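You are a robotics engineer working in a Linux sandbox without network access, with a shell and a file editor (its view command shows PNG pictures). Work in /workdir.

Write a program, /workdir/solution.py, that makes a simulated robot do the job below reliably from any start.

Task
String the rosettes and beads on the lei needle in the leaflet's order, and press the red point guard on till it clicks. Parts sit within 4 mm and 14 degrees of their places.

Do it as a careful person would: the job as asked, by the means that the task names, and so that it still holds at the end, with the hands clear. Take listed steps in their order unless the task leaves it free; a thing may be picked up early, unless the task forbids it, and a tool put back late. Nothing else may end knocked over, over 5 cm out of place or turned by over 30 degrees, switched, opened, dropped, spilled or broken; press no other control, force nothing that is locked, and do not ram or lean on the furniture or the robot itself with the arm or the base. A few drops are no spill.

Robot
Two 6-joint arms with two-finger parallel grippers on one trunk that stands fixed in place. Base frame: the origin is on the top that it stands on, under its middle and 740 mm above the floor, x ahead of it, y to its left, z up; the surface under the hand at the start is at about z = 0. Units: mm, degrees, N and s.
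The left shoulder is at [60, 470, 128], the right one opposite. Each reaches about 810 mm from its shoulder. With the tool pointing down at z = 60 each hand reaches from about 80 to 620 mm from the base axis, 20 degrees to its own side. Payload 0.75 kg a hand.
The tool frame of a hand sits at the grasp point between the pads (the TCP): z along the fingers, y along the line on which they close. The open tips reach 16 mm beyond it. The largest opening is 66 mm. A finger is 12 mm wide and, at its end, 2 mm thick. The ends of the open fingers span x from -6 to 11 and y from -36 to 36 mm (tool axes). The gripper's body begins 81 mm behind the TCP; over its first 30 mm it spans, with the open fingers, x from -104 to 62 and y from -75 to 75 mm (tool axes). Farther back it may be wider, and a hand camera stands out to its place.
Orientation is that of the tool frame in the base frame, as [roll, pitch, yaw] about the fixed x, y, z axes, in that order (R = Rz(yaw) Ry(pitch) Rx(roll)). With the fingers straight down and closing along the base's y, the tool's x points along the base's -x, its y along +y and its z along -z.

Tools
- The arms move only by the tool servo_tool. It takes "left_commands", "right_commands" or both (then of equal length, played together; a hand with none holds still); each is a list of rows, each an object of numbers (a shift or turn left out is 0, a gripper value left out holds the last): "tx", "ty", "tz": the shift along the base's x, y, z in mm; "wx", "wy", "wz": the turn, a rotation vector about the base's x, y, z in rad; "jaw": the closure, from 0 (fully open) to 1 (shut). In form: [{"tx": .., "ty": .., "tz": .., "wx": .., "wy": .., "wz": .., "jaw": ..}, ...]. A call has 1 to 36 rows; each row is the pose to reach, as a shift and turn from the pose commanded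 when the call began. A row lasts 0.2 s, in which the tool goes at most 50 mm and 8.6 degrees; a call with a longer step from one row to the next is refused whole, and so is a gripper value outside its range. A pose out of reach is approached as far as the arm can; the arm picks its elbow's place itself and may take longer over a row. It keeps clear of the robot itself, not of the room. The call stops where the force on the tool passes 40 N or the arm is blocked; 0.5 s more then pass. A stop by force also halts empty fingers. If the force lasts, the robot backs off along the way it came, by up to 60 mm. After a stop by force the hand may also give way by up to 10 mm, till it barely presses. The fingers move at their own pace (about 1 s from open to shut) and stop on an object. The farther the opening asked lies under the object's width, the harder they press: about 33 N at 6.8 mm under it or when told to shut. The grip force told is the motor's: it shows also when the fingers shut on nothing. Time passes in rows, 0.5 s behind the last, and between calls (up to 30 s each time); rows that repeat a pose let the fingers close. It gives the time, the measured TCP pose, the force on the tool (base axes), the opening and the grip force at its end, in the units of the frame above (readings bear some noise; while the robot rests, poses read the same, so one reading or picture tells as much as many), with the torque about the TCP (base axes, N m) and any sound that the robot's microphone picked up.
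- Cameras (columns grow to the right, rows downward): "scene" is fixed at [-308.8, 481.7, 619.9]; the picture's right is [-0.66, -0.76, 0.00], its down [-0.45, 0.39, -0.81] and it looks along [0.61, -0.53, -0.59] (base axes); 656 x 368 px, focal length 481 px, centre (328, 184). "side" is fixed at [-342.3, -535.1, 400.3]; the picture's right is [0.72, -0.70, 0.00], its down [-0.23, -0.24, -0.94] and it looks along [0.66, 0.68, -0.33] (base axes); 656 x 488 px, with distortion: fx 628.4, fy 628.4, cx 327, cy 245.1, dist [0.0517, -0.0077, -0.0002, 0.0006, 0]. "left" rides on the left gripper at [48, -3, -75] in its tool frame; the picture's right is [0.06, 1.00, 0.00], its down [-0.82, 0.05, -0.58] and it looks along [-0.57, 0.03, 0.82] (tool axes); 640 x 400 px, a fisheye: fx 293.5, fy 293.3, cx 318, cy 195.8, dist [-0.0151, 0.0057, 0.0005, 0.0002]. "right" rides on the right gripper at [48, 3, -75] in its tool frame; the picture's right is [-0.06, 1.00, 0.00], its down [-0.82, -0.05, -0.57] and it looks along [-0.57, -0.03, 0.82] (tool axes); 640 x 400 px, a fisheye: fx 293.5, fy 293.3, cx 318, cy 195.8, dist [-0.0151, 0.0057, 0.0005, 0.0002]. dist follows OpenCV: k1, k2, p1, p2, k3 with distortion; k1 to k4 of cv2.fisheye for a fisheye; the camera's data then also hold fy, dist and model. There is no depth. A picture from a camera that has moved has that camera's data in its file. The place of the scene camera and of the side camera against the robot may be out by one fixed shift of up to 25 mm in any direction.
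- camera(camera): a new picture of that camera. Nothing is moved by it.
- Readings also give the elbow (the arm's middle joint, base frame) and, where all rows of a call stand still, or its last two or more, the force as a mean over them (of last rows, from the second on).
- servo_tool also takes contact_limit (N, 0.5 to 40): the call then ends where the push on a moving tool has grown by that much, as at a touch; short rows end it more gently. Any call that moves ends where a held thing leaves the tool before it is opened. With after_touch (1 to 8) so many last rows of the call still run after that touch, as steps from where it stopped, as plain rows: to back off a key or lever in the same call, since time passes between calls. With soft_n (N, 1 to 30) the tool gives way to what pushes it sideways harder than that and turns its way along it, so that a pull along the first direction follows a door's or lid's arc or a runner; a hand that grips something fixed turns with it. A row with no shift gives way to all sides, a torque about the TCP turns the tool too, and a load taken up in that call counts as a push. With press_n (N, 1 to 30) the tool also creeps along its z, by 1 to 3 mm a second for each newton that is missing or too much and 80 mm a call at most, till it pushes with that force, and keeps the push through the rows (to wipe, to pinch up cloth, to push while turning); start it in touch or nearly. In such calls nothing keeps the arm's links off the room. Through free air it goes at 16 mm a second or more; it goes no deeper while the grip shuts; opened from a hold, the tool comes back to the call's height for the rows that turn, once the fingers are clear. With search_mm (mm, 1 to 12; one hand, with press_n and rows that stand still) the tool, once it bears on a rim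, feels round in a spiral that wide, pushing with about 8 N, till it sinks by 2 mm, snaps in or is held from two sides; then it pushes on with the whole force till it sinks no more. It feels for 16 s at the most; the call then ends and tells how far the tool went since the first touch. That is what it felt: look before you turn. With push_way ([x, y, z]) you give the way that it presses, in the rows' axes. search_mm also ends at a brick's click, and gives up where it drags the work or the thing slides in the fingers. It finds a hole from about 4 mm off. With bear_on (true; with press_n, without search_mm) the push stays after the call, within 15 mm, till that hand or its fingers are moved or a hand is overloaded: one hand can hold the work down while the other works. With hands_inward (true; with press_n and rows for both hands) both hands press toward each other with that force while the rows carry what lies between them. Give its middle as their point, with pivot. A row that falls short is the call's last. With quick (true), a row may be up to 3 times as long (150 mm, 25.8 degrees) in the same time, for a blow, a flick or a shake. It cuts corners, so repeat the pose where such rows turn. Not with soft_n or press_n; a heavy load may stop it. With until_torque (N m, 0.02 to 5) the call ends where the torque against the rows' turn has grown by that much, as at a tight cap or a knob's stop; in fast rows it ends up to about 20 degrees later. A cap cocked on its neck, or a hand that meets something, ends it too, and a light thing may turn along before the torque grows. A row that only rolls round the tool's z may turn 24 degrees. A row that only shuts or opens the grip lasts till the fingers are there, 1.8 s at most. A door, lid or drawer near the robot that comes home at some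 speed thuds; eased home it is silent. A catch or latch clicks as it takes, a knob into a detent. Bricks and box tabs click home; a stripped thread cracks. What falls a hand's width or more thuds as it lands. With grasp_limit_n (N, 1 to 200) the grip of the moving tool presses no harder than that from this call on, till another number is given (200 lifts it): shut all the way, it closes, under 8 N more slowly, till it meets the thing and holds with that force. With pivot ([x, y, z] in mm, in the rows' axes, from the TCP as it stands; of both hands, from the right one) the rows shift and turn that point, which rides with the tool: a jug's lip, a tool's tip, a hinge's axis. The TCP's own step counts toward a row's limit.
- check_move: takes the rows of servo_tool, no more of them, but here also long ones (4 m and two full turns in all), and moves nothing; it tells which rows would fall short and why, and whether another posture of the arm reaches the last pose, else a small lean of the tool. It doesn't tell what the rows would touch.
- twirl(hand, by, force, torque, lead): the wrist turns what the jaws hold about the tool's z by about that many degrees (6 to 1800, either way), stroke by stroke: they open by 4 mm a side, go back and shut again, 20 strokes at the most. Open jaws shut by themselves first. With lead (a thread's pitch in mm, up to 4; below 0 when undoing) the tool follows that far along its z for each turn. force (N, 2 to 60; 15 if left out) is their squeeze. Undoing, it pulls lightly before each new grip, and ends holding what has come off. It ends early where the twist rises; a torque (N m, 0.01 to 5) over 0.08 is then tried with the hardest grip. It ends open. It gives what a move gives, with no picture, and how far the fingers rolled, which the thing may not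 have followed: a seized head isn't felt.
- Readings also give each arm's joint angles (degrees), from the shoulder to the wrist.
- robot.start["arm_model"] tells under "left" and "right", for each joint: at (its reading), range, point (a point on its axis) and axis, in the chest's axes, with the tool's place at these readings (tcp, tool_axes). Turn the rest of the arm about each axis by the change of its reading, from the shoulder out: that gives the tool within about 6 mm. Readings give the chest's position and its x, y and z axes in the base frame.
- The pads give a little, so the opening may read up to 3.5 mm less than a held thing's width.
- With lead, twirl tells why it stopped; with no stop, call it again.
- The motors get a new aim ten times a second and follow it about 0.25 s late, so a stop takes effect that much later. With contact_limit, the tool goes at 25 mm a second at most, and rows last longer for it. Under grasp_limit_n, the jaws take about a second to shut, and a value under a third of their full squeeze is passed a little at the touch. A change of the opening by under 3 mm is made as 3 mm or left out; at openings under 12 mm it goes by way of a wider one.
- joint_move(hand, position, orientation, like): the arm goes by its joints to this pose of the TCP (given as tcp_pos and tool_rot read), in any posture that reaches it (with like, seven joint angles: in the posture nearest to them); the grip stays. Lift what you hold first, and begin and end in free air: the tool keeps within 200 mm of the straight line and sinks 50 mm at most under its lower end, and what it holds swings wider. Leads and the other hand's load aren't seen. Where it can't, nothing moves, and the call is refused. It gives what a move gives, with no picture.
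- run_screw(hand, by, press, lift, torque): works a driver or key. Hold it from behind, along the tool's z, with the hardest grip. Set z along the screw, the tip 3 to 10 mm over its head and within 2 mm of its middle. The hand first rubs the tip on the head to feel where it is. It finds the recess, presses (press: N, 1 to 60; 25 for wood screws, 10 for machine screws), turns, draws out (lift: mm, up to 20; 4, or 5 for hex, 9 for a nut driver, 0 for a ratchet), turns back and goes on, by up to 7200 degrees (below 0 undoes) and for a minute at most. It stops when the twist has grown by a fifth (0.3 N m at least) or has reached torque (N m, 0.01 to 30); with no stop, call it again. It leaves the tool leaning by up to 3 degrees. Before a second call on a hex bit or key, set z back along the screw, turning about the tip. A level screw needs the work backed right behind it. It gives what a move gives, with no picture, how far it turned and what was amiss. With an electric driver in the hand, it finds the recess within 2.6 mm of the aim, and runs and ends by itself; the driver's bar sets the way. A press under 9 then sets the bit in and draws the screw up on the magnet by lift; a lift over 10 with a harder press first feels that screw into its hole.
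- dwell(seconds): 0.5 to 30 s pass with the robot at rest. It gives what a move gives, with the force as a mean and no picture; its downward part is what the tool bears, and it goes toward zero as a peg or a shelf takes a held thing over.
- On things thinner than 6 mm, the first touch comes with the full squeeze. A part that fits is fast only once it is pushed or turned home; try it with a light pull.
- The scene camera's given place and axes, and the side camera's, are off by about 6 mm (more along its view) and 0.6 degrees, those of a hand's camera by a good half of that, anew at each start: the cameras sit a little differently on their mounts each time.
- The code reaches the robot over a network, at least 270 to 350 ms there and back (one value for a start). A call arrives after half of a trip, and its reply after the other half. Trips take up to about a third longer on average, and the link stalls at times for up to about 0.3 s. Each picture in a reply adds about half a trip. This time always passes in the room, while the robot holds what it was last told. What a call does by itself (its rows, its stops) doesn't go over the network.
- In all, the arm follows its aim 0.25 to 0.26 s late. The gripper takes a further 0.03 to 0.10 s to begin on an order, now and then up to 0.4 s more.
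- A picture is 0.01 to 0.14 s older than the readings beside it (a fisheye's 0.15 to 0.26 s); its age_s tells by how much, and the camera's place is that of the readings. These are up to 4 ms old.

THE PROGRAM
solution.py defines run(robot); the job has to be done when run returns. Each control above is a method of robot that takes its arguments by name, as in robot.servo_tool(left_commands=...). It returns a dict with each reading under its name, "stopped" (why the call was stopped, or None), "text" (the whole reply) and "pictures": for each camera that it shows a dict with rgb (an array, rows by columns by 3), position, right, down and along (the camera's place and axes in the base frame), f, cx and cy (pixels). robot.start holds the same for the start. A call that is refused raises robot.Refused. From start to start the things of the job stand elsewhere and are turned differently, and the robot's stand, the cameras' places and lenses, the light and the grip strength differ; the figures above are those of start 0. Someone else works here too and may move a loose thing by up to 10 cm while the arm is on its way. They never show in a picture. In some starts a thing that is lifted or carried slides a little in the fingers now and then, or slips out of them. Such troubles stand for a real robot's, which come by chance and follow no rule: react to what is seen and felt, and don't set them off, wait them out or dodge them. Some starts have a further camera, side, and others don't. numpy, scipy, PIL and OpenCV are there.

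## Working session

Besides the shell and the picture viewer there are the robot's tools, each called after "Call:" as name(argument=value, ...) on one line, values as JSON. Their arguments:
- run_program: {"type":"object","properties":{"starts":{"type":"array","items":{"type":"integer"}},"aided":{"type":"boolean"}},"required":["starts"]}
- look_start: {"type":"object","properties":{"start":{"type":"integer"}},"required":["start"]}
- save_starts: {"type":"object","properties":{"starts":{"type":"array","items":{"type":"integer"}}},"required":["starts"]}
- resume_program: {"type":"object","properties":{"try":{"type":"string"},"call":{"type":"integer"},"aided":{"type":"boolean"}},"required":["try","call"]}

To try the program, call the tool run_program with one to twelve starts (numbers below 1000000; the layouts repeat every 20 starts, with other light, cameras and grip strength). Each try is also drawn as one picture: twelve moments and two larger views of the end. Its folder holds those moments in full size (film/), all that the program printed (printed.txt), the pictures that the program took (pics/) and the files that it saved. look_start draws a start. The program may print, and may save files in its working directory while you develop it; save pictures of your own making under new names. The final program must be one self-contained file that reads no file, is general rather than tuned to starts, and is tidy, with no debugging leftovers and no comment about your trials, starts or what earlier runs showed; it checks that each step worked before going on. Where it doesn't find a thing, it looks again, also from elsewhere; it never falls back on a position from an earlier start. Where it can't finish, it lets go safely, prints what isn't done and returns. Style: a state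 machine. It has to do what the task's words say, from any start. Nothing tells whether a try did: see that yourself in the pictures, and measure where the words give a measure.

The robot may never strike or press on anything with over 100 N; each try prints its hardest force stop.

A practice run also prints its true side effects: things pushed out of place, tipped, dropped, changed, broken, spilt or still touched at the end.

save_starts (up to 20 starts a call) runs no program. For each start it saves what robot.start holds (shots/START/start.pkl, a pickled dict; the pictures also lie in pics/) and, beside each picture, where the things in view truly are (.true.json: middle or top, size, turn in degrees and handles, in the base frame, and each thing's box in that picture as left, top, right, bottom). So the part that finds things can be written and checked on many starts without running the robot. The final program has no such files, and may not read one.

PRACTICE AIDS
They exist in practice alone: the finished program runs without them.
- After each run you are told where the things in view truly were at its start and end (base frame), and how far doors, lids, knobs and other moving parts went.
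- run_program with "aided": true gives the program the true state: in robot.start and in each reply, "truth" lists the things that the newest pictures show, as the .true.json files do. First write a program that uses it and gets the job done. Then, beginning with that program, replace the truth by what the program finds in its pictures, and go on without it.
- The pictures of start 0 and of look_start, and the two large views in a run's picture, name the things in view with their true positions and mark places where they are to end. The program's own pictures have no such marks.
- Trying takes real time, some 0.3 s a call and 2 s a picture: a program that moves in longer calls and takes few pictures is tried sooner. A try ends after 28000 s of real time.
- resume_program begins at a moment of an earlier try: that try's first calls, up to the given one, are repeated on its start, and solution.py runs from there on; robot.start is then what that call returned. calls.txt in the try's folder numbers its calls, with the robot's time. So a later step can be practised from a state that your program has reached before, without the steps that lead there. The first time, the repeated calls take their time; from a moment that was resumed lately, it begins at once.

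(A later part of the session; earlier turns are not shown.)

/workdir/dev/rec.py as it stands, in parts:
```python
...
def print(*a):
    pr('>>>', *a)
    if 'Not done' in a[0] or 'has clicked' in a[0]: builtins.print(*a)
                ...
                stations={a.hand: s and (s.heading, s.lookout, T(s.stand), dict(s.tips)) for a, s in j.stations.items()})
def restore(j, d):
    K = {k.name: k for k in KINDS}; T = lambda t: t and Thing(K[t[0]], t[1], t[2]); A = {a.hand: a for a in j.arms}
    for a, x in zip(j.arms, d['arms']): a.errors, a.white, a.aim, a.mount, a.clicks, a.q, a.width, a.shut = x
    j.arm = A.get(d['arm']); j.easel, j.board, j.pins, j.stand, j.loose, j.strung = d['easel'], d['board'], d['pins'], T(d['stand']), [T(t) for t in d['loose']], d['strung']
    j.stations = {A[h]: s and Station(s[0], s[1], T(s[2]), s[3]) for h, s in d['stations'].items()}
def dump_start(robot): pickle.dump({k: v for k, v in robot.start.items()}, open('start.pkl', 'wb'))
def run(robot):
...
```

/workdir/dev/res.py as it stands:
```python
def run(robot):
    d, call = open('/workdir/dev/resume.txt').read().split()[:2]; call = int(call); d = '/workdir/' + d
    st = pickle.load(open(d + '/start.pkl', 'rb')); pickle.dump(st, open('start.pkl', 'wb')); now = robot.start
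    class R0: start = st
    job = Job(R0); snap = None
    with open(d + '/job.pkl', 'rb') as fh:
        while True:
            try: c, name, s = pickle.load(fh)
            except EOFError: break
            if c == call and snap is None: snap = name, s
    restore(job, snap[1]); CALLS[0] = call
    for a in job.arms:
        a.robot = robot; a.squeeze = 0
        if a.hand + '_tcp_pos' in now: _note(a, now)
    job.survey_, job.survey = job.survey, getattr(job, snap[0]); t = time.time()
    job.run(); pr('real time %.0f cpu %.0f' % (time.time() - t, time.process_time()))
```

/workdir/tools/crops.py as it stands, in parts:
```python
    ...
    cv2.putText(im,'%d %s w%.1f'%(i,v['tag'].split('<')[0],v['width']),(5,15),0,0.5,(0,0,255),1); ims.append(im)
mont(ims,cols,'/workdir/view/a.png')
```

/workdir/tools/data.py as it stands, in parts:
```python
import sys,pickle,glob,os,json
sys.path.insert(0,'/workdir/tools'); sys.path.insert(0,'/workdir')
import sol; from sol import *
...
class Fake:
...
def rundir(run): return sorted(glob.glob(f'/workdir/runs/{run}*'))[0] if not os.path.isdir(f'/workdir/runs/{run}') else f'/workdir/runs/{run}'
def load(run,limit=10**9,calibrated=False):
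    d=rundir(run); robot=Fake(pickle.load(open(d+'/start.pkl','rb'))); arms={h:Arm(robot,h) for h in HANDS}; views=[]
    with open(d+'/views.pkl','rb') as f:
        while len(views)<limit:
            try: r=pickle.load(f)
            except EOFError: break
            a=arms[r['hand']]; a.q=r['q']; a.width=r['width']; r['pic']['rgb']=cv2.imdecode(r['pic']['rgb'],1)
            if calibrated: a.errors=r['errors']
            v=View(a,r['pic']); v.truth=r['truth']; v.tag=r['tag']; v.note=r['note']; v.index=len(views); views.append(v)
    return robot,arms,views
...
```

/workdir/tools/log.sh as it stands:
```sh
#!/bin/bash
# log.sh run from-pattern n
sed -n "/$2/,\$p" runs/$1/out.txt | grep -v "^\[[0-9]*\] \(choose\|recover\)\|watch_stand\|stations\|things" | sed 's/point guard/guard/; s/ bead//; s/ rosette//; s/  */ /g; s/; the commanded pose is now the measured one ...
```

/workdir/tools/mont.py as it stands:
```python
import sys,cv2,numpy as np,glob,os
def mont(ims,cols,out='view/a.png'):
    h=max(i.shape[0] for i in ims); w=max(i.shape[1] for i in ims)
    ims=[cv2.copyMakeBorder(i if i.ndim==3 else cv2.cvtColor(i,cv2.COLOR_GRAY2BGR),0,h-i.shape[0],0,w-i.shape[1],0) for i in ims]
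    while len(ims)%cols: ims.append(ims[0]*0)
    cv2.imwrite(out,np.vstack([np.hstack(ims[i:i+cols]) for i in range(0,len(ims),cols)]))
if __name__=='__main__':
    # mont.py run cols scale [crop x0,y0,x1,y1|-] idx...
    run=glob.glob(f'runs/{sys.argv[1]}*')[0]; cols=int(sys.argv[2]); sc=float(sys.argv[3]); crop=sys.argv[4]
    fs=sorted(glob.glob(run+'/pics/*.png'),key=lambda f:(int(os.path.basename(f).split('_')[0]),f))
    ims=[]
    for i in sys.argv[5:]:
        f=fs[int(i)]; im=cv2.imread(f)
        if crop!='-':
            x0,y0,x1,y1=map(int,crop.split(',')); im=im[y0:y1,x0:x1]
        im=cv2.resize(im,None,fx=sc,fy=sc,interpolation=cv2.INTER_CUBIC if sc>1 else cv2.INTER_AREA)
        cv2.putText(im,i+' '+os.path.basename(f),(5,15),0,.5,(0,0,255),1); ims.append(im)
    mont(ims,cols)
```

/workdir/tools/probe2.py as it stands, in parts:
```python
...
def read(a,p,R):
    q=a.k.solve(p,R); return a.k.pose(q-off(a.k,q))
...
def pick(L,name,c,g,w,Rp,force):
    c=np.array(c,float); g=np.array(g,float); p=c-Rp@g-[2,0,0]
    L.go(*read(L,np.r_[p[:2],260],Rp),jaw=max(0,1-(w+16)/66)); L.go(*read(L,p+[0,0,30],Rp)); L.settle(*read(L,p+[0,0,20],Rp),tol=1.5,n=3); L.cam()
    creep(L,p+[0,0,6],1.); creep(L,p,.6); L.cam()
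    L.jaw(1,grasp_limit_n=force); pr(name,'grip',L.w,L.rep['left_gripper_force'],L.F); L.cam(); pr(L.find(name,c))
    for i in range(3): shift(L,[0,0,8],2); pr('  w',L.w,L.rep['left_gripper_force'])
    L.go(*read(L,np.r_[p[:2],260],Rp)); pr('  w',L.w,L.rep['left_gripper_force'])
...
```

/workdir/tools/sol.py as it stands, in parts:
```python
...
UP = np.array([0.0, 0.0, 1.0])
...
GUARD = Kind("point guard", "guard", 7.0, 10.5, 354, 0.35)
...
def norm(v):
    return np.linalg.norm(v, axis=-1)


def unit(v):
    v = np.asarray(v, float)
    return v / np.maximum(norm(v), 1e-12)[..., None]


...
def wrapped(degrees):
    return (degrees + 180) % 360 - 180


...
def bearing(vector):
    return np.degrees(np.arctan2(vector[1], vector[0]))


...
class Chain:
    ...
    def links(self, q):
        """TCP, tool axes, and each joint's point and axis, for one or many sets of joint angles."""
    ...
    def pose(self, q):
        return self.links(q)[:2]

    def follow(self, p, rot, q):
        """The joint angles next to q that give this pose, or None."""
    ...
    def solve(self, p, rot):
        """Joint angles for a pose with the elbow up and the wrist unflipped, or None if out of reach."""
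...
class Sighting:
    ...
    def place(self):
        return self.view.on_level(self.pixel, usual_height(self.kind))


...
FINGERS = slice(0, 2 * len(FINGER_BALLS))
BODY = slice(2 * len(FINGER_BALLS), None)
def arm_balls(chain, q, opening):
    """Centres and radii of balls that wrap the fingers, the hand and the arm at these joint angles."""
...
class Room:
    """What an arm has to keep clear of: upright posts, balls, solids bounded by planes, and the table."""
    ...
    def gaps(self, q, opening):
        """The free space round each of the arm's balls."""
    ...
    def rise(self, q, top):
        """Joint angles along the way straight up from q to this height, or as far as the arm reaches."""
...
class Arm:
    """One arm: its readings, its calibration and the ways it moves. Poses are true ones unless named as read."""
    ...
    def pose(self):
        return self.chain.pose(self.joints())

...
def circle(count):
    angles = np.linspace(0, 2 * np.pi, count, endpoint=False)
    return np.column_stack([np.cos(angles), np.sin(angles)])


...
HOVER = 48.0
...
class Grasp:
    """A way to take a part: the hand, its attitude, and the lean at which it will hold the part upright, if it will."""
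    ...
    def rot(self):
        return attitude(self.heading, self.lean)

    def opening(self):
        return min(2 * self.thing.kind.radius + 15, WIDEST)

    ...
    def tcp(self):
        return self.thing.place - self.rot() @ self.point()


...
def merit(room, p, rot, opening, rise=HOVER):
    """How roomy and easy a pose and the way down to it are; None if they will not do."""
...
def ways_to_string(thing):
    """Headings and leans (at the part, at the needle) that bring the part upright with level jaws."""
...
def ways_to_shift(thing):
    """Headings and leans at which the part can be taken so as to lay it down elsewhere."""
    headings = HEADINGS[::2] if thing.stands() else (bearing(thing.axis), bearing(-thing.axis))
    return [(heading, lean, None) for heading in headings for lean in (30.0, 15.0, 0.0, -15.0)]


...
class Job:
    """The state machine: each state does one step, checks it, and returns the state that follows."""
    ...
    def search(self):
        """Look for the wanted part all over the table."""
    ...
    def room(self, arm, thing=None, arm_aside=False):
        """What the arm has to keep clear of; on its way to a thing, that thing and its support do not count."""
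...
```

```bash
cd /workdir && cat > tools/jobs.py <<'EOF'
import sys; sys.path.insert(0,'/workdir/tools')
from data import *
src=open('/workdir/dev/rec.py').read(); exec(src[src.index('def restore'):src.index('def dump_start')])
def snaps(run):
    S=[]
    with open(rundir(run)+'/job.pkl','rb') as f:
        while True:
            try: S.append(pickle.load(f))
            except EOFError: break
    return S
def job_at(run,call=None,pick=None):
    job=Job(Fake(pickle.load(open(rundir(run)+'/start.pkl','rb'))))
    s=next(s for s in snaps(run) if (call is None or s[0]>=call) and (pick is None or pick(s)))
    restore(job,s[2]); return job
def why(room,p,rot,opening,rise=HOVER):
    chain=room.arm.chain; q=chain.solve(p,rot)
    if q is None: return 'no ik'
    path=room.rise(q,p[2]+rise); gaps=room.gaps(path,opening); tips,rots=chain.pose(path)
    return 'q%s rise %.0f fingers %.1f(%d) body %.1f(%d) merit %s'%(np.degrees(q).round(),tips[-1,2]-p[2],gaps[:,FINGERS].min(),gaps[:,FINGERS].min(0).argmin(),gaps[:,BODY].min(),gaps[:,BODY].min(0).argmin(),merit(room,p,rot,opening))
EOF
cat > /tmp/g5.py <<'EOF'
import sys; sys.path.insert(0,'/workdir/tools')
from jobs import *
job=job_at('024_start7',287,lambda s:s[1]=='choose')
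g=next(t for t in job.loose if t.kind is GUARD); g.place=np.array([306,-160,16.]); g.axis=unit([-.6,.8,0])
print([(t.kind.name[:5],*t.place.round()[:2]) for t in job.loose if norm(t.place-g.place)<120],[np.round(p[:2]) for p in job.pins if norm(p[:2]-g.place[:2])<70],job.stand.place,job.strung)
for arm in job.arms:
    for w in ways_to_string(g)+ways_to_shift(g):
        G=Grasp(arm,g,*w); print(arm.hand,np.round(w[:2]),w[2],why(job.room(arm,g,True),G.tcp(),G.rot(),G.opening()))
EOF
python3 /tmp/g5.py; python3 - <<'EOF'
import pickle,numpy as np
s=pickle.load(open('/workdir/runs/024_start7/start.pkl','rb'))
for k,v in s['arm_model']['right'].items(): print(k,v)
EOF
```

```text
[('purpl', np.float64(377.0), np.float64(-155.0)), ('point', np.float64(306.0), np.float64(-160.0))] [array([ 292., -166.])] [256.63 -46.56  21.97] 1
left [127. -32.] 58.0 q[ 72.  54.  48. -13.  49.  24.] rise 48 fingers -1.9(0) body -17.0(9) merit None
left [127.  30.] None no ik
left [127.  15.] None no ik
left [127.   0.] None no ik
left [127. -15.] None no ik
left [-53.  30.] None q[  71.   55.   44.  -11.   53. -157.] rise 48 fingers -1.9(5) body -18.3(10) merit None
left [-53.  15.] None no ik
left [-53.   0.] None no ik
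left [-53. -15.] None no ik
right [127. -32.] 58.0 q[ 66.  27.  97. -29.  74. 131.] rise 48 fingers -1.9(0) body -17.0(9) merit None
right [127.  30.] None q[ 36.  19. 111.  37.  57.  67.] rise 48 fingers -2.8(0) body 39.1(4) merit None
right [127.  15.] None q[ 44.  17. 109.  19.  54.  86.] rise 48 fingers -3.7(0) body 63.4(4) merit None
right [127.   0.] None q[ 52.  18. 107.   0.  56. 105.] rise 48 fingers -4.6(0) body 55.0(6) merit None
right [127. -15.] None q[ 59.  21. 103. -16.  63. 120.] rise 48 fingers -3.0(0) body 30.6(9) merit None
right [-53.  30.] None q[ 65.  26.  98. -27.  73. -50.] rise 48 fingers -1.9(5) body -13.8(9) merit None
right [-53.  15.] None q[ 59.  21. 103. -16.  63. -60.] rise 48 fingers -3.0(5) body -3.4(4) merit None
right [-53.   0.] None q[ 52.  18. 107.  -0.  56. -75.] rise 48 fingers -4.6(5) body 15.1(4) merit None
right [-53. -15.] None q[ 44.  17. 109.  19.  54. -94.] rise 48 fingers -3.7(5) body 43.7(4) merit None
at [24.35, 6.38, 0.0, 82.96, -0.02, 91.87, 24.06]
range [[-175.0, 175.0], [-104.0, 70.0], [0.0, 0.0], [2.0, 178.0], [-175.0, 175.0], [-105.0, 126.0], [-175.0, 175.0]]
point [[60.0, -470.0, -48.0], [60.0, -470.0, 0.0], [60.0, -470.0, 0.0], [144.3, -431.9, 291.6], [326.5, -349.4, 293.9], [417.6, -308.2, 295.0], [415.6, -309.1, 190.3]]
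axis [[0.0, 0.0, 1.0], [-0.4124, 0.911, 0.0], [0.0, 0.0, 0.0], [-0.4124, 0.911, 0.0], [0.911, 0.4123, 0.0116], [-0.4124, 0.911, -0.0003], [-0.0191, -0.009, -0.9998]]
slides [False, False, False, False, False, False, False]
tcp [413.8, -309.9, 95.3]
tool_axes [[-0.9998, -0.0043, 0.0184], [-0.0045, 1.0, -0.0089], [-0.0183, -0.009, -0.9998]]
```

```bash
cd /workdir && cat dev/exp3.py; cat /tmp/t8.py; python3 /tmp/t8.py | head -40 | cut -c1-200
```

```text
def run(robot):
    dump_start(robot); job = Job(robot); rng = np.random.default_rng(0); log = []
    job.easel = UNSEEN_EASEL
    for arm in job.arms: job.rest(arm)
    arm = job.arms[1]; room = Room(arm, None, [], [])
    while len(log) < 700:
        near = len(log) < 450
        p = np.r_[arm.chain.shoulder[:2] + rng.uniform(100, 260) * flat(rng.uniform(-10, 95))[:2], rng.uniform(15, 110)] if near else np.r_[rng.uniform(60, 220), rng.uniform(-160, 120), rng.uniform(15, 260)]
        rot = attitude(rng.uniform(-180, 180), rng.choice([30, 30, 30, -30, -15, 0, 15]))
        q = arm.chain.solve(p, rot)
        if q is None or room.gaps(q, 50).min() < -10: continue
        up = room.rise(q, 300)[::-1]; qs = np.vstack([np.linspace(arm.q, up[0], 8)[1:], up[1:]]); rows = []
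        for pp, rr in zip(*arm.chain.pose(qs)):
            rows.append(dict(zip(("tx", "ty", "tz", "wx", "wy", "wz"), map(float, np.r_[pp - arm.aim[0], turn_vector(rr @ arm.aim[1].T)]))))
        try: r = robot.check_move(right_commands=rows)['text']
        except robot.Refused as e: r = 'REFUSED ' + str(e)
        log.append((qs, r))
    pickle.dump(log, open('log.pkl', 'wb'))
import sys,re,collections; sys.path.insert(0,'/workdir/tools')
from data import *
robot=Fake(pickle.load(open('/workdir/runs/023_start7/start.pkl','rb'))); a=Arm(robot,'right'); room=Room(a,None,[],[])
log=pickle.load(open('/workdir/runs/023_start7/log.pkl','rb'))
if len(sys.argv)>1:
    print(collections.Counter(re.sub(r'[-\d.]+','#',r)[:150] for q,r in log).most_common(8))
    print([r for q,r in log if 'short' in r][0][:900])
Q=[];Y=[]
for qs,r in log:
    if 'joint' in r and 'meet' not in r or 'REFUSED' in r: continue
    bad=set(map(int,re.search(r'short: row ([\d, ]+)',r).group(1).replace(',',' ').split())) if 'short' in r else set()
    if bad and 'meet' not in r: print(r[:200]); continue
    first=min(bad) if bad else 99
    for i,q in enumerate(qs):
        if i>=6 and i+1<=first: Q.append(q); Y.append(i+1==first)
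Q=np.array(Q);Y=np.array(Y); print(len(Y),Y.sum())
G=room.gaps(Q,50); P,R,pts,_=a.chain.links(Q)
near=norm(P[:,:2]-a.chain.shoulder[:2])<270
print('bad near base',(Y&near).sum(),'trunk',(Y&~near).sum())
g=G.min(1)
for lo,hi in ((-10,0),(0,5),(5,10),(10,15),(15,20),(20,30),(30,40),(40,60),(60,200)):
    m=(g>=lo)&(g<hi); print(lo,hi,'near',(m&near).sum(),(m&near&Y).sum(),'trunk',(m&~near).sum(),(m&~near&Y).sum())
for i in np.nonzero(Y&(g>12))[0][:40]: print(P[i].round(0),np.degrees(Q[i]).round(0),round(g[i]),G[i].argmin(),'h',round(bearing(R[i][:,0])),'l',round(np.degrees(np.arcsin(R[i][2,0]))))
best=[]
S=a.chain.shoulder
def segd(X,A,B):
    t=np.clip(np.sum((X-A)*(B-A),-1)/np.sum((B-A)**2,-1),0,1); return norm(X-A-t[:,None]*(B-A))
for s in range(-220,21,10):
  for sx in (-40,-20,0,20,40):
    X=P+R[:,:,2]*s+R[:,:,0]*sx
    for h in (60,80,100,128,160,200,'upper'):
        d=segd(X,np.tile(np.r_[S[:2],0],(len(X),1)),np.tile(np.r_[S[:2],h],(len(X),1))) if h!='upper' else segd(X,pts[:,1],pts[:,2])
        t=d[Y].max(); best.append(((d[~Y]<t).sum(),s,sx,h,round(t,1),round(d[~Y].min(),1)))
print(*sorted(best,key=lambda b:b[0])[:8],sep='\n')
q3=np.degrees(Q[:,2]); print('q3',q3[Y].min(),(q3[~Y]>q3[Y].min()).sum())
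right hand would fall short: row 6, 7, 8, 9, 10, 11, 12, 13, 14, 15, 16, 17, 18, 19, 20, 21, 22, 23 (row 6: the arm is stretched; short by 82.0 mm and 249.0 degrees; another posture of the arm reaches
right hand would fall short: row 7, 8, 9, 10, 11, 12, 13, 14, 15, 16, 17, 18, 19, 20, 21, 22 (row 7: the arm is stretched; short by 100.0 mm and 301.0 degrees; another posture of the arm reaches the l
right hand would fall short: row 6, 7, 8, 9, 10, 11, 12 (row 6: the arm is stretched; short by 88.0 mm and 259.0 degrees; another posture of the arm reaches the last pose)
right hand would fall short: row 6, 7, 8, 9, 10, 11, 12 (row 6: the arm is stretched; short by 93.0 mm and 251.0 degrees; another posture of the arm reaches the last pose)
8971 88
bad near base 88 trunk 0
-10 0 near 36 12 trunk 8 0
0 5 near 46 7 trunk 9 0
5 10 near 75 14 trunk 10 0
10 15 near 82 12 trunk 17 0
15 20 near 105 8 trunk 27 0
20 30 near 286 20 trunk 64 0
30 40 near 304 13 trunk 84 0
40 60 near 810 2 trunk 221 0
60 200 near 5133 0 trunk 1596 0
[ 110. -359.   94.] [ 86. -20. 143. -12.  85. -21.] 23 5 h -68 l 30
[ 151. -412.   78.] [ 33. -17. 144.  -0.  83.  -0.] 21 16 h -147 l 30
[ 158. -366.   86.] [ 29. -30. 148.  13.  72.  49.] 17 10 h 155 l 15
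[  82. -362.   95.] [100. -22. 145. -12.  86. -20.] 12 5 h -56 l 30
[ 180. -475.   80.] [-15. -31. 149.   8.  75.  29.] 16 4 h 133 l 15
[ 137. -372.   81.] [ 51. -14. 141.   1.  83.   1.] 37 16 h -131 l 30
[ 170. -358.   37.] [ 58. -17. 149. -12.  59. 145.] 16 0 h 100 l -15
[ 202. -434.   81.] [ 37. -16. 142. -16.  79. 153.] 40 0 h 70 l -30
[ 196. -458.   86.] [ 19. -29. 147. -10.  74. 143.] 24 4 h 61 l -15
[  83. -352.   83.] [ 84. -16. 142.  -3.  84.  -4.] 33 16 h -91 l 30
[ 172. -413.   76.] [  4. -18. 145.  14.  79.  23.] 26 0 h 155 l 30
[ 191. -426.   65.] [ 18. -36. 154.   0.  62.  40.] 15 10 h 159 l 0
[ 164. -454.   88.] [  7. -19. 144.   1.  86.   1.] 23 16 h -174 l 30
[ 176. -380.   93.] [ 67. -21. 144. -21.  80. 143.] 30 4 h 111 l -30
[ 163. -437.   80.] [ 16. -17. 144.   1.  83.   1.] 21 16 h -165 l 30
[ 167. -368.   77.] [ 61. -13. 140. -13.  80. -21.] 37 5 h -92 l 30
[  99. -359.   91.] [ 75. -30. 147.  -3.  79.  -9.] 14 16 h -95 l 15
[  94. -352.   82.] [ 51. -19. 145.  14.  81.  23.] 23 0 h -158 l 30
[ 255. -451.   20.] [ 36. -11. 154. -41.  49. 128.] 33 10 h 119 l -30
[ 158. -387.   85.] [ 71. -22. 147. -19.  80. -33.] 15 9 h -69 l 30
[  95. -353.   86.] [ 95. -20. 144. -13.  83. -22.] 23 5 h -58 l 30
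[  54. -332.   81.] [ 75. -14. 141.  12.  81.  19.] 40 0 h -129 l 30
[ 174. -479.   80.] [ 12. -18. 145.  -9.  82. -15.] 20 5 h -150 l 30
[ 154. -396.   89.] [ 54. -18. 143. -10.  84. 164.] 25 0 h 74 l -30
[  49. -330.   78.] [ 73. -15. 143.  15.  79.  25.] 36 0 h -139 l 30
```

```bash
cd /workdir && cat > /tmp/t9.py <<'EOF'
import sys,re,collections; sys.path.insert(0,'/workdir/tools')
from data import *
robot=Fake(pickle.load(open('/workdir/runs/023_start7/start.pkl','rb'))); a=Arm(robot,'right'); room=Room(a,None,[],[])
log=pickle.load(open('/workdir/runs/023_start7/log.pkl','rb'))
B=[];OK=[];txt=[]
for qs,r in log:
    if 'REFUSED' in r or ('short' in r and 'meet' not in r.split('row',2)[-1][:80] and 'meet' not in r): continue
    bad=set(map(int,re.search(r'short: row ([\d, ]+)',r).group(1).replace(',',' ').split())) if 'short' in r else set()
    first=min(bad) if bad else 99
    OK+=[q for i,q in enumerate(qs) if i>=6 and i+1<first]
    if bad and first>7:
        d,ang=map(float,re.search(r'short by ([\d.]+) mm and ([\d.]+) deg',r).groups())
        p,R=a.chain.pose(qs[first-1]); B.append((a.chain.follow(p+d*UP,R,qs[first-1]),d,ang,qs[first-1])); txt.append(r)
print(txt[0][:300]); print(len(B),np.array([b[1:3] for b in B]).T.round(0))
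Q=np.array([b[0] for b in B]); OK=np.array(OK); S=a.chain.shoulder
pickle.dump((Q,OK,np.array([b[3] for b in B])),open('/tmp/bd.pkl','wb'))
P,R,pts,_=a.chain.links(Q); D=np.degrees(Q)
for i in np.argsort(D[:,2])[::3]: print(D[i,1:].round(0),'tcp r %.0f z %.0f'%(norm(P[i,:2]-S[:2]),P[i,2]),'wrist r %.0f z %.0f'%(norm(pts[i,4,:2]-S[:2]),pts[i,4,2]),B[i][1])
D=np.degrees(OK); print('ok with q3>140',(D[:,2]>140).sum(),D[:,2].max())
EOF
python3 /tmp/t9.py
```

```text
right hand would fall short: row 18, 19, 20 (row 18: the arm would meet the robot's body; short by 4.0 mm and 0.0 degrees; no clear posture reaches the last pose from here)
88 [[ 4. 12.  4. 15.  9. 12.  4. 17.  4.  4.  6.  8.  5.  5. 14. 12. 11. 11. 18.  9. 10. 14. 12. 12. 17. 16.  7.  4. 10. 10.  5. 16. 15. 11.  9. 10.  6. 14.  4.  8.  9.  4. 12. 10.  7. 15.  7. 17. 14.
  17.  4. 15.  7.  9. 16. 13. 12. 10.  5. 10. 13. 13. 16.  7.  6. 16. 12.  8.  5. 13.  5. 11.  8. 14. 16.  9.  9. 13.  4.  9.  9.  9. 13. 17. 11.  4. 18. 13.]
 [ 0.  0.  0.  0.  0.  0.  0.  0.  0.  0.  0.  0.  0.  0.  0.  0.  0.  0.  0.  0.  0.  0.  0.  0.  0.  0.  0.  0.  0.  0.  0.  0.  0.  0.  0.  0.  0.  0.  0.  0.  0.  0.  0.  0.  0.  0.  0.  0.  0.
   0.  0.  0.  0.  0.  0.  0.  0.  0.  0.  0.  0.  0.  0.  0.  0.  0.  0.  0.  0.  0.  0.  0.  0.  0.  0.  0.  0.  0.  0.  0.  0.  0.  0.  0.  0.  0.  0.  0.]]
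[-14. 139.  -8.  84. -14.] tcp r 139 z 91 wrist r 232 z 264 16.0
[-14. 140. -14.  81. -24.] tcp r 149 z 86 wrist r 228 z 259 8.0
[-17. 140.  -3.  87.  -5.] tcp r 120 z 95 wrist r 219 z 268 12.0
[-17. 141. -16.  82. 152.] tcp r 146 z 93 wrist r 218 z 266 12.0
[-19. 141.  -7.  87. 168.] tcp r 119 z 97 wrist r 214 z 270 4.0
[-20. 142.   1.  87.   1.] tcp r 108 z 95 wrist r 208 z 268 15.0
[-21. 143. -12.  86. -21.] tcp r 122 z 98 wrist r 204 z 271 4.0
[-21. 143. -13.  86. -23.] tcp r 122 z 98 wrist r 202 z 271 12.0
[-21. 144.  14.  85.  24.] tcp r 123 z 96 wrist r 200 z 269 14.0
[-23. 144. -12.  87. -20.] tcp r 111 z 99 wrist r 194 z 272 4.0
[-29. 145.  -8.  77. 152.] tcp r 133 z 95 wrist r 175 z 288 13.0
[-23. 145.  10.  87.  16.] tcp r 101 z 96 wrist r 190 z 269 12.0
[-29. 145.  15.  90.  27.] tcp r 103 z 112 wrist r 176 z 285 5.0
[ -30.  146.   13.   74. -131.] tcp r 147 z 95 wrist r 172 z 288 9.0
[-29. 146.  -0.  78.  -2.] tcp r 120 z 91 wrist r 172 z 284 6.0
[-33. 147.   8.  79.  29.] tcp r 120 z 97 wrist r 161 z 290 17.0
[-34. 147. -11.  78. -41.] tcp r 126 z 98 wrist r 158 z 291 5.0
[-27. 148.  20.  83.  36.] tcp r 123 z 96 wrist r 175 z 269 11.0
[-19. 148. -11.  63. 144.] tcp r 157 z 51 wrist r 192 z 243 14.0
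[-27. 148. -20.  83. -36.] tcp r 119 z 95 wrist r 172 z 268 4.0
[ -32.  148.   15.   69. -114.] tcp r 151 z 89 wrist r 159 z 282 12.0
[-38. 149.  -9.  81. 146.] tcp r 106 z 102 wrist r 144 z 295 4.0
[-38. 149.   9.  81.  36.] tcp r 106 z 100 wrist r 142 z 292 12.0
[-40. 150.   0.  70. 129.] tcp r 136 z 95 wrist r 136 z 295 13.0
[-42. 151.   0.  71. 129.] tcp r 129 z 95 wrist r 129 z 295 5.0
[ -31.  151.   -0.   60. -127.] tcp r 158 z 67 wrist r 158 z 267 9.0
[-32. 151. -16.  64. 106.] tcp r 154 z 76 wrist r 153 z 269 4.0
[-30. 152. -18.  59. -82.] tcp r 164 z 67 wrist r 155 z 260 11.0
[-41. 153.  16.  65.  98.] tcp r 147 z 86 wrist r 125 z 279 10.0
[-27. 154. -33.  63. -61.] tcp r 169 z 68 wrist r 156 z 241 5.0
ok with q3>140 1054 156.18037560114763
```

```bash
cd /workdir && cat > /tmp/t10.py <<'EOF'
import sys; sys.path.insert(0,'/workdir/tools')
from data import *
robot=Fake(pickle.load(open('/workdir/runs/023_start7/start.pkl','rb'))); a=Arm(robot,'right'); S=a.chain.shoulder
Q,OK,BAD=pickle.load(open('/tmp/bd.pkl','rb'))
P,R=a.chain.pose(Q); Po,Ro=a.chain.pose(OK)
im=np.full((900,1500,3),255,np.uint8); f=lambda p:(int(300+(p[0]-60)*2.6),int(800-(p[1]+470)*2.6))
for p,r in zip(Po,Ro):
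    if p[2]<45: cv2.circle(im,f(p),3,(0,180,0),-1)
for p,r in zip(P,R):
    cv2.circle(im,f(p),4,(0,0,255),-1); cv2.putText(im,'%d'%p[2],f(p+[2,0,0]),0,.45,(0,0,0),1); cv2.line(im,f(p),f(p-25*r[:,2]),(255,0,0),1)
cv2.circle(im,f(S),6,(0,0,0),-1); cv2.circle(im,f([149,-369]),10,(255,0,255),2); cv2.circle(im,f(S),int(150*2.6),(150,150,150),1)
cv2.imwrite('/workdir/view/a.png',im[100:,:1100])
EOF
python3 /tmp/t10.py
```

```text
(no output)
```

View /workdir/view/a.png

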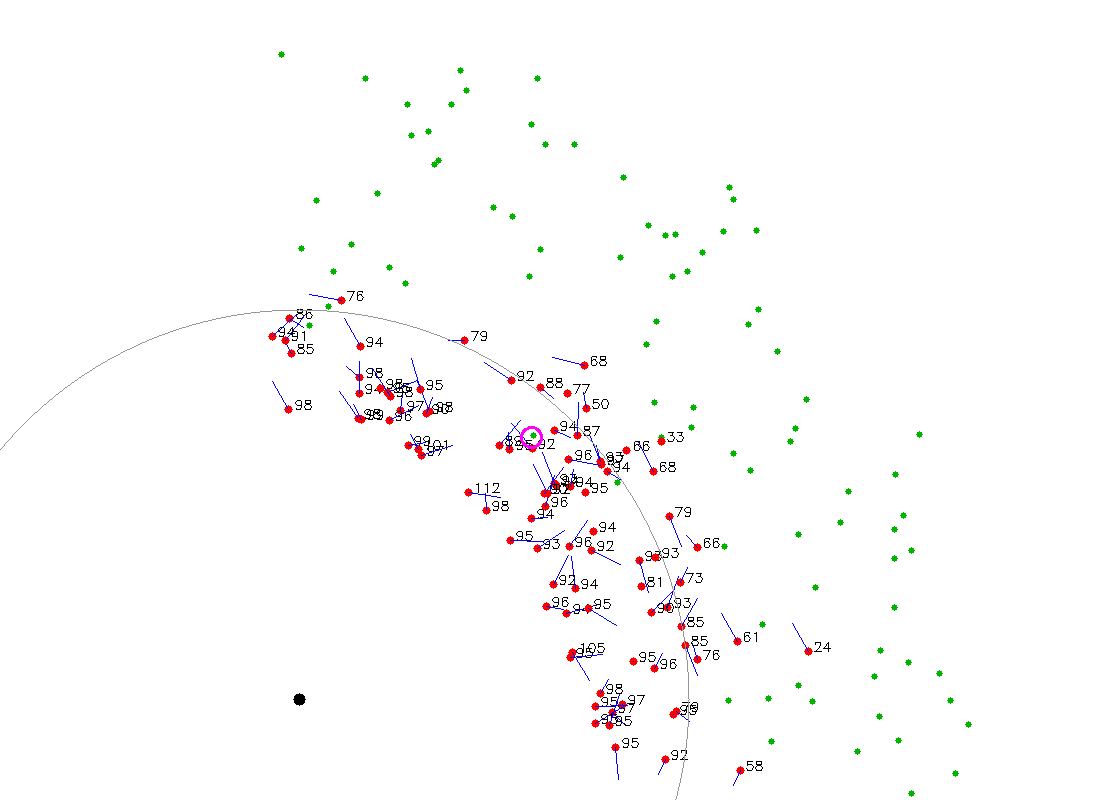

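```bash
cd /workdir && cat > /tmp/t11.py <<'EOF'
import sys; sys.path.insert(0,'/workdir/tools')
from data import *
robot=Fake(pickle.load(open('/workdir/runs/023_start7/start.pkl','rb'))); a=Arm(robot,'right'); S=a.chain.shoulder
Q,OK,BAD=pickle.load(open('/tmp/bd.pkl','rb'))
Po,Ro=a.chain.pose(OK); m=(norm(Po[:,:2]-S[:2])<215)&(Po[:,2]<130); OK=OK[m]
for p,r,q in zip(Po[m],Ro[m],OK):
    if p[2]<45 and norm(p[:2]-S[:2])<158: print('ok',p.round(),'r %.0f'%norm(p[:2]-S[:2]),'h rel %.0f'%wrapped(bearing(r[:,0])-bearing(p-S)),'lean %.0f'%np.degrees(np.arcsin(r[2,0])))
def dist(q,x,mode):
    P,R=a.chain.pose(q)
    y0,z0,y1,z1,Rc,zc,dx=x[:7]
    t=np.linspace(0,1,12)[:,None]; L=np.array([0,y0,z0])*(1-t)+np.array([0,y1,z1])*t; L=np.vstack([L,L*[1,-1,1]])
    X=P[:,None]+L@np.swapaxes(R,1,2)
    if mode==0: side=norm(X[...,:2]-S[:2]-[dx,0])-Rc; up=X[...,2]-zc; d=np.hypot(np.maximum(side,0),np.maximum(up,0))+np.minimum(np.maximum(side,up),0)
    else:
        e=np.concatenate([np.abs(X[...,:2]-S[:2]-[dx,0])-[Rc,x[8]],X[...,2:]-zc],-1); d=norm(np.maximum(e,0))+np.minimum(e.max(-1),0)
    return d.min(1)-x[7]
for mode in (0,1):
  for x0 in ([36,16,70,-80,100,70,0,10,100],[0,0,0,-80,100,50,0,40,100],[20,0,40,-80,60,40,0,60,60]):
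    r=optimize.least_squares(lambda x:np.r_[dist(Q,x,mode),np.minimum(dist(OK,x,mode),0)*2,np.maximum(dist(BAD,x,mode),0),(x-x0)/60],x0,loss='soft_l1')
    print(mode,r.x.round(1),'rms %.1f max %.1f'%(dist(Q,r.x,mode).std(),np.abs(dist(Q,r.x,mode)).max()),'ok violations',(dist(OK,r.x,mode)<0).sum(),dist(OK,r.x,mode).min().round(1))
EOF
python3 /tmp/t11.py
```

```text
ok [ 182. -386.   33.] r 148 h rel -170 lean 30
ok [ 182. -386.   18.] r 148 h rel -170 lean 30
ok [ 150. -368.   31.] r 136 h rel 28 lean -30
ok [ 150. -368.   16.] r 136 h rel 28 lean -30
ok [  64. -326.   32.] r 144 h rel 158 lean 15
ok [  64. -326.   17.] r 144 h rel 158 lean 15
ok [  71. -319.   44.] r 152 h rel -172 lean -0
ok [  71. -319.   30.] r 152 h rel -172 lean -0
0 [ 28.5   1.3  66.1 -83.  111.   81.3   2.4  12.7 100. ] rms 3.3 max 17.2 ok violations 27 -6.2
0 [ 27.2 -14.3  -0.  -80.  103.7  81.2   6.2  27.5 100. ] rms 5.2 max 31.2 ok violations 24 -9.1
0 [ 28.1   1.5  68.8 -88.2 111.7  81.9   2.4  11.9  60. ] rms 3.3 max 17.2 ok violations 28 -6.0
1 [ 36.7  21.2  75.9 -77.8 106.2  82.6   6.2  -7.5 107.4] rms 4.8 max 18.8 ok violations 37 -7.1
1 [ 44.1  16.4   0.  -80.   89.9  47.  -10.1  34.1  70.3] rms 7.5 max 46.9 ok violations 29 -13.3
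1 [ 39.2  19.6  74.5 -96.5  74.   56.7  14.   21.   79.9] rms 5.9 max 21.2 ok violations 30 -8.8
```

```bash
cd /workdir && cat > /tmp/t12.py <<'EOF'
import sys; sys.path.insert(0,'/workdir/tools')
from data import *
robot=Fake(pickle.load(open('/workdir/runs/023_start7/start.pkl','rb'))); a=Arm(robot,'right'); S=a.chain.shoulder
Q,OK,BAD=pickle.load(open('/tmp/bd.pkl','rb'))
def gap(q,Rc,zc):
    c,r=arm_balls(a.chain,q,66); side=norm(c[...,:2]-S[:2])-Rc; up=c[...,2]-zc
    return (np.hypot(np.maximum(side,0),np.maximum(up,0))-r)[:,:-12]
for Rc,zc in ((112,82),(110,80),(108,78),(112,78)):
    g=gap(Q,Rc,zc); print(Rc,zc,'boundary',np.percentile(g.min(1),[0,5,25,50,75,95,100]).round(1),'ok',np.sort(gap(OK,Rc,zc).min(1))[:60:6].round(1),'bad',np.sort(gap(BAD,Rc,zc).min(1))[-5:].round(1))
g=gap(Q,112,80); P,R=a.chain.pose(Q)
for i in np.argsort(-g.min(1))[:8]: print(g[i].min().round(1),g[i].argmin(),P[i].round(),np.degrees(Q[i]).round(),'h rel %.0f'%wrapped(bearing(R[i][:,0])-bearing(P[i]-S)),'lean %.0f'%np.degrees(np.arcsin(R[i][2,0])))
EOF
python3 /tmp/t12.py
```

```text
112 82 boundary [-6.5 -6.  -4.2 -2.9 -0.2  6.1 13.4] ok [-8.5 -5.9 -4.6 -3.4 -2.9 -2.  -1.4 -1.  -0.8 -0.6] bad [3.1 6.2 6.4 6.5 8.4]
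110 80 boundary [-4.7 -4.  -2.  -0.7  2.   8.2 15.4] ok [-6.5 -3.9 -2.3 -1.4 -0.4  0.2  0.8  1.   1.3  1.8] bad [ 5.9  8.2  8.4  8.5 10.4]
108 78 boundary [-2.7 -1.9  0.1  2.   4.2 10.2 17.4] ok [-4.3 -1.9 -0.   0.9  2.1  2.6  3.   3.   3.4  4.1] bad [ 8.5 10.2 10.4 10.7 12.4]
112 78 boundary [-3.9 -2.5 -1.1  0.5  2.5  6.2 17.4] ok [-7.6 -2.3 -1.9 -1.  -0.5  0.1  0.9  1.4  2.   2.6] bad [ 4.5  6.2  6.4  6.8 12.4]
15.4 0 [ 125. -390.  112.] [ 21. -29. 145.  15.  90.  27.] h rel 120 lean 30
9.2 9 [ 199. -371.   34.] [ 36. -22. 152.  -0.  50. -43.] h rel -137 lean -0
8.5 5 [ 165. -452.  105.] [ -24.  -30.  147.   17.   87. -149.] h rel -70 lean -30
7.8 7 [ 206. -425.   74.] [ 29. -23. 145.  -9.  70. -32.] h rel -132 lean 15
6.4 1 [ 205. -474.   79.] [-11. -24. 145.   7.  73.  23.] h rel 144 lean 15
5.8 7 [ 186. -374.   67.] [  37.  -31.  151.   -0.   60. -127.] h rel -53 lean -0
4.5 4 [ 255. -451.   24.] [ 36. -12. 154. -41.  50. 127.] h rel 114 lean -30
3.8 0 [ 105. -374.  102.] [ 81. -38. 149.  -9.  81. 146.] h rel 53 lean -15
```

```bash
cd /workdir && for s in 18 8 12; do echo == $s; tools/log.sh 024_start$s "inspect 0" 200 | sed '/is on the needle/q' | grep -v "^ *OOR" | tail -22 | cut -c1-150; done; grep stations runs/024_start18/out.txt
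```

```text
== 18
[74] inspect 0 green right h-180 l30 u30.0 [99 -247 11]
 inspect v[34, 35] green: d[1.1 -0.5 -1.4] tilt 101 fit 0.19 n[60, 60] m[0, 0] s0.96 | err [2.6 -1.9 0.4] true [98 -246 9] tilt 82
[80] inspect 0 green right h-178 l-21 u58.0 [101 -248 9]
 inspect v[36, 37] green: d[-0.4 -0.4 1.3] tilt 81 fit 0.43 n[60, 60] m[1, 1] s0.99 | err [2.2 -2.2 1.7] true [98 -246 9] tilt 82
 take v[38] green: d[0.3 0.2 0.3] tilt 83 fit 0.71 n[60] m[1] s0.99 | err [2.5 -2.1 2] true [98 -246 9] tilt 82
 lower 86-96 short 0.0 start [-0 -2 41] lag 7>9 entry 0.75 after 0.97 end [-0.9 -0.2 -0.1] Fz 1.5 rot 1.2
 width 16.6 squeeze 22.4 held [-0.13 0 11.6] wanted [0.71 0 12.1]
[102] thread 0 
 check_hold v[40] green: d[0.6 0.1 -0.4] tilt 9 fit 0.33 n[37] m[1] s0.98 | err [-1.9 -2.4 0.1] true [212 -3 242] tilt 6
 lower 104-117 short 14.4 start [1 -5 53] lag -2>12 entry 0.76 after 0.76 end [0.5 0.2 14.4] Fz 9.4 rot 1.2
 check_hold v[41] green: d[0.1 0.2 -0.5] tilt 10 fit 0.32 n[37] m[1] s0.99 | err [-1.7 -1.6 -0.9] true [211 -1 232] tilt 5
 lower 120-133 short 13.8 start [-0 -2 42] lag -11>12 entry 0.81 after 0.81 end [0.4 0.5 13.8] Fz 9.7 rot 1.2
 check_hold v[42] green: d[0.2 0.1 -0.3] tilt 9 fit 0.30 n[37] m[1] s0.99 | err [-1.6 -2.1 -1.9] true [211 -1 233] tilt 5
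 lower 136-148 short 13.5 start [-2 -2 42] lag -12>11 entry 0.81 after 0.81 end [0.4 0.7 13.5] Fz 7.7 rot 1.1
>>> Setback: the green does not go over the needle's point.
[153] thread 0 
 check_hold v[44] green: d[-0.1 0.4 0.1] tilt 8 fit 0.41 n[37] m[1] s1.00 | err [-1.2 -1.1 -1.4] true [212 -4 245] tilt 2
 lower 155-173 short 0.5 start [3 -4 55] lag -1>6 entry 1.47 after 1.47 end [0.6 -0 0.5] Fz 2.1 rot 2.0
 check_hold v[45] green: d[0.1 -0.2 -0.2] tilt 9 fit 0.30 n[37] m[1] s0.99 | err [-0.4 -1.3 -0.8] true [209 0 190] tilt 3
 call 176 heard thud stopped None w 32.6 F [0.3 0 0.5] at [197.78 -6.87 194.82]
 on_needle v[46] green: d[0.8 -0.2 0.4] tilt 6 fit 0.67 n[60] m[1] s1.00 | err [-1.7 -1.8 0.4] true [210 0 42] tilt 0
>>> The green is on the needle.
== 8
[73] inspect 0 purple right h15 l30 u30.0 [153 -65 10]
 inspect v[34, 35] purple: d[-1.7 -0.8 -0.4] tilt 88 fit 0.66 n[60, 60] m[0, 1] s0.98 | err [-3 -0.6 0.3] true [154 -65 9] tilt 82
[80] inspect 0 purple right h179 l-34 u58.0 [151 -66 9]
 inspect v[36, 37] purple: d[1.7 -0.2 2.2] tilt 85 fit 0.54 n[60, 60] m[1, 1] s1.00 | err [-1.4 -0.8 2.5] true [154 -65 9] tilt 82
 take v[38] purple: d[0.2 0.5 0.3] tilt 87 fit 0.54 n[60] m[1] s0.99 | err [-1.1 -0.4 2.8] true [154 -65 9] tilt 82
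 lower 88-98 short 0.0 start [-2 -1 39] lag 5>5 entry 0.42 after 0.42 end [-0.1 -0.1 -0.4] Fz 1.3 rot 1.0
 width 16.7 squeeze 23.0 held [0.78 0 11.39] wanted [0.99 0 12.13]
[104] thread 0 
 check_hold v[40] purple: d[-0.2 0.6 -0.3] tilt 8 fit 0.26 n[35] m[1] s0.98 | err [-1.3 -0.6 1.1] true [256 -50 241] tilt 5
 lower 106-121 short 16.3 start [-4 -2 53] lag -2>10 entry 0.82 after 0.82 end [-0.1 0.6 16.3] Fz 7.1 rot 1.0
 check_hold v[41] purple: d[0 0.2 -0.4] tilt 9 fit 0.26 n[36] m[1] s0.99 | err [-1 -0.3 0.8] true [261 -49 230] tilt 6
 lower 124-136 short 16.4 start [1 -1 42] lag -11>10 entry 1.47 after 1.47 end [-0.5 1.4 16.4] Fz 7.4 rot 0.6
 check_hold v[42] purple: d[0 0.2 -0.2] tilt 8 fit 0.25 n[36] m[1] s0.99 | err [-1.3 0.3 0.5] true [261 -51 231] tilt 6
 lower 139-154 short 0.1 start [-1 -2 43] lag -11>5 entry 0.98 after 0.98 end [-0.6 0.2 0.1] Fz 3.1 rot 1.5
 check_hold v[43] purple: d[-0.1 0 0.1] tilt 5 fit 0.40 n[35] m[1] s1.00 | err [-0.5 -0.6 0.1] true [260 -48 189] tilt 5
 call 157 heard thud stopped None w 32.7 F [-0.1 0.5 0.1] at [262.13 -59.62 195.15]
 on_needle v[44] purple: d[-0.6 2.2 0.6] tilt 5 fit 0.40 n[60] m[1] s1.00 | err [-1.4 1.1 0.6] true [259 -49 42] tilt 0
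>>> The purple is on the needle.
== 12
[73] inspect 0 green right h-180 l30 u30.0 [145 -264 11]
 inspect v[34, 35] green: d[1.4 -1 -1] tilt 37 fit 0.26 n[60, 60] m[0, 0] s0.96 | err [1 3.2 0.8] true [145 -268 9] tilt 98
>>> Setback: no hand can get at the green.
[79] search 0 
[87] inspect 0 green right h-180 l30 u30.0 [145 -263 12]
 inspect v[40, 41] green: d[1.1 -2 -1.7] tilt 93 fit 0.56 n[60, 60] m[0, 1] s0.96 | err [1.2 3.3 1.1] true [145 -268 9] tilt 98
[91] inspect 0 green right h179 l-35 u58.0 [146 -265 10]
 inspect v[42, 43] green: d[0.2 -1.1 0.8] tilt 75 fit 0.61 n[60, 60] m[1, 1] s0.99 | err [1.5 2.3 1.9] true [145 -268 9] tilt 98
[95] inspect 0 green right h0 l-17 u58.0 [146 -266 11]
 inspect v[44, 45] green: d[-2.6 0.9 -0.1] tilt 75 fit 0.52 n[60, 60] m[1, 1] s0.97 | err [-1.1 3.1 1.8] true [145 -268 9] tilt 98
 take v[46] green: d[0.2 -0.2 -0.2] tilt 77 fit 0.36 n[60] m[1] s0.99 | err [-0.9 2.9 1.7] true [145 -268 9] tilt 98
 lower 102-113 short 0.1 start [-4 -6 44] lag 10>11 entry 1.58 after 1.58 end [0.9 0.4 0.1] Fz 0.0 rot 1.7
 width 16.5 squeeze 23.7 held [-0.59 0 10.89] wanted [0.11 0 11.89]
[120] thread 0 
 check_hold v[48] green: d[-0.3 -0 -0.5] tilt 13 fit 0.33 n[39] m[1] s0.98 | err [-0.4 3 -1.4] true [258 47 243] tilt 170
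 lower 122-138 short 0.6 start [-2 -5 53] lag -2>8 entry 0.82 after 0.85 end [0.7 0.4 0.6] Fz 3.3 rot 1.8
 check_hold v[49] green: d[0.1 0.1 -0.3] tilt 13 fit 0.36 n[38] m[1] s0.99 | err [-1 2.1 -1.9] true [261 53 191] tilt 171
 call 141 heard thud stopped None w 32.7 F [-0.4 -0.6 -0.1] at [260.61 47.02 193.49]
 on_needle v[50] green: d[-1 0.2 -0.9] tilt 5 fit 0.49 n[60] m[1] s0.99 | err [-1.8 1.9 -0.9] true [260 51 42] tilt 180
>>> The green is on the needle.
    stations [(np.float64(30.0), array([208.67,  -1.41,  21.24]), {30.0: array([207.51,  -1.64, 197.  ]), 58.0: array([208.5 ,  -1.19, 197.  ])}), (np.float64(-30.0), array([210.46,  -0.96,  20.81]), {30.0: array([211.11,   0.49, 197.  ]), 58.0: array([212.43,  -0.24, 197.  ])})]
```

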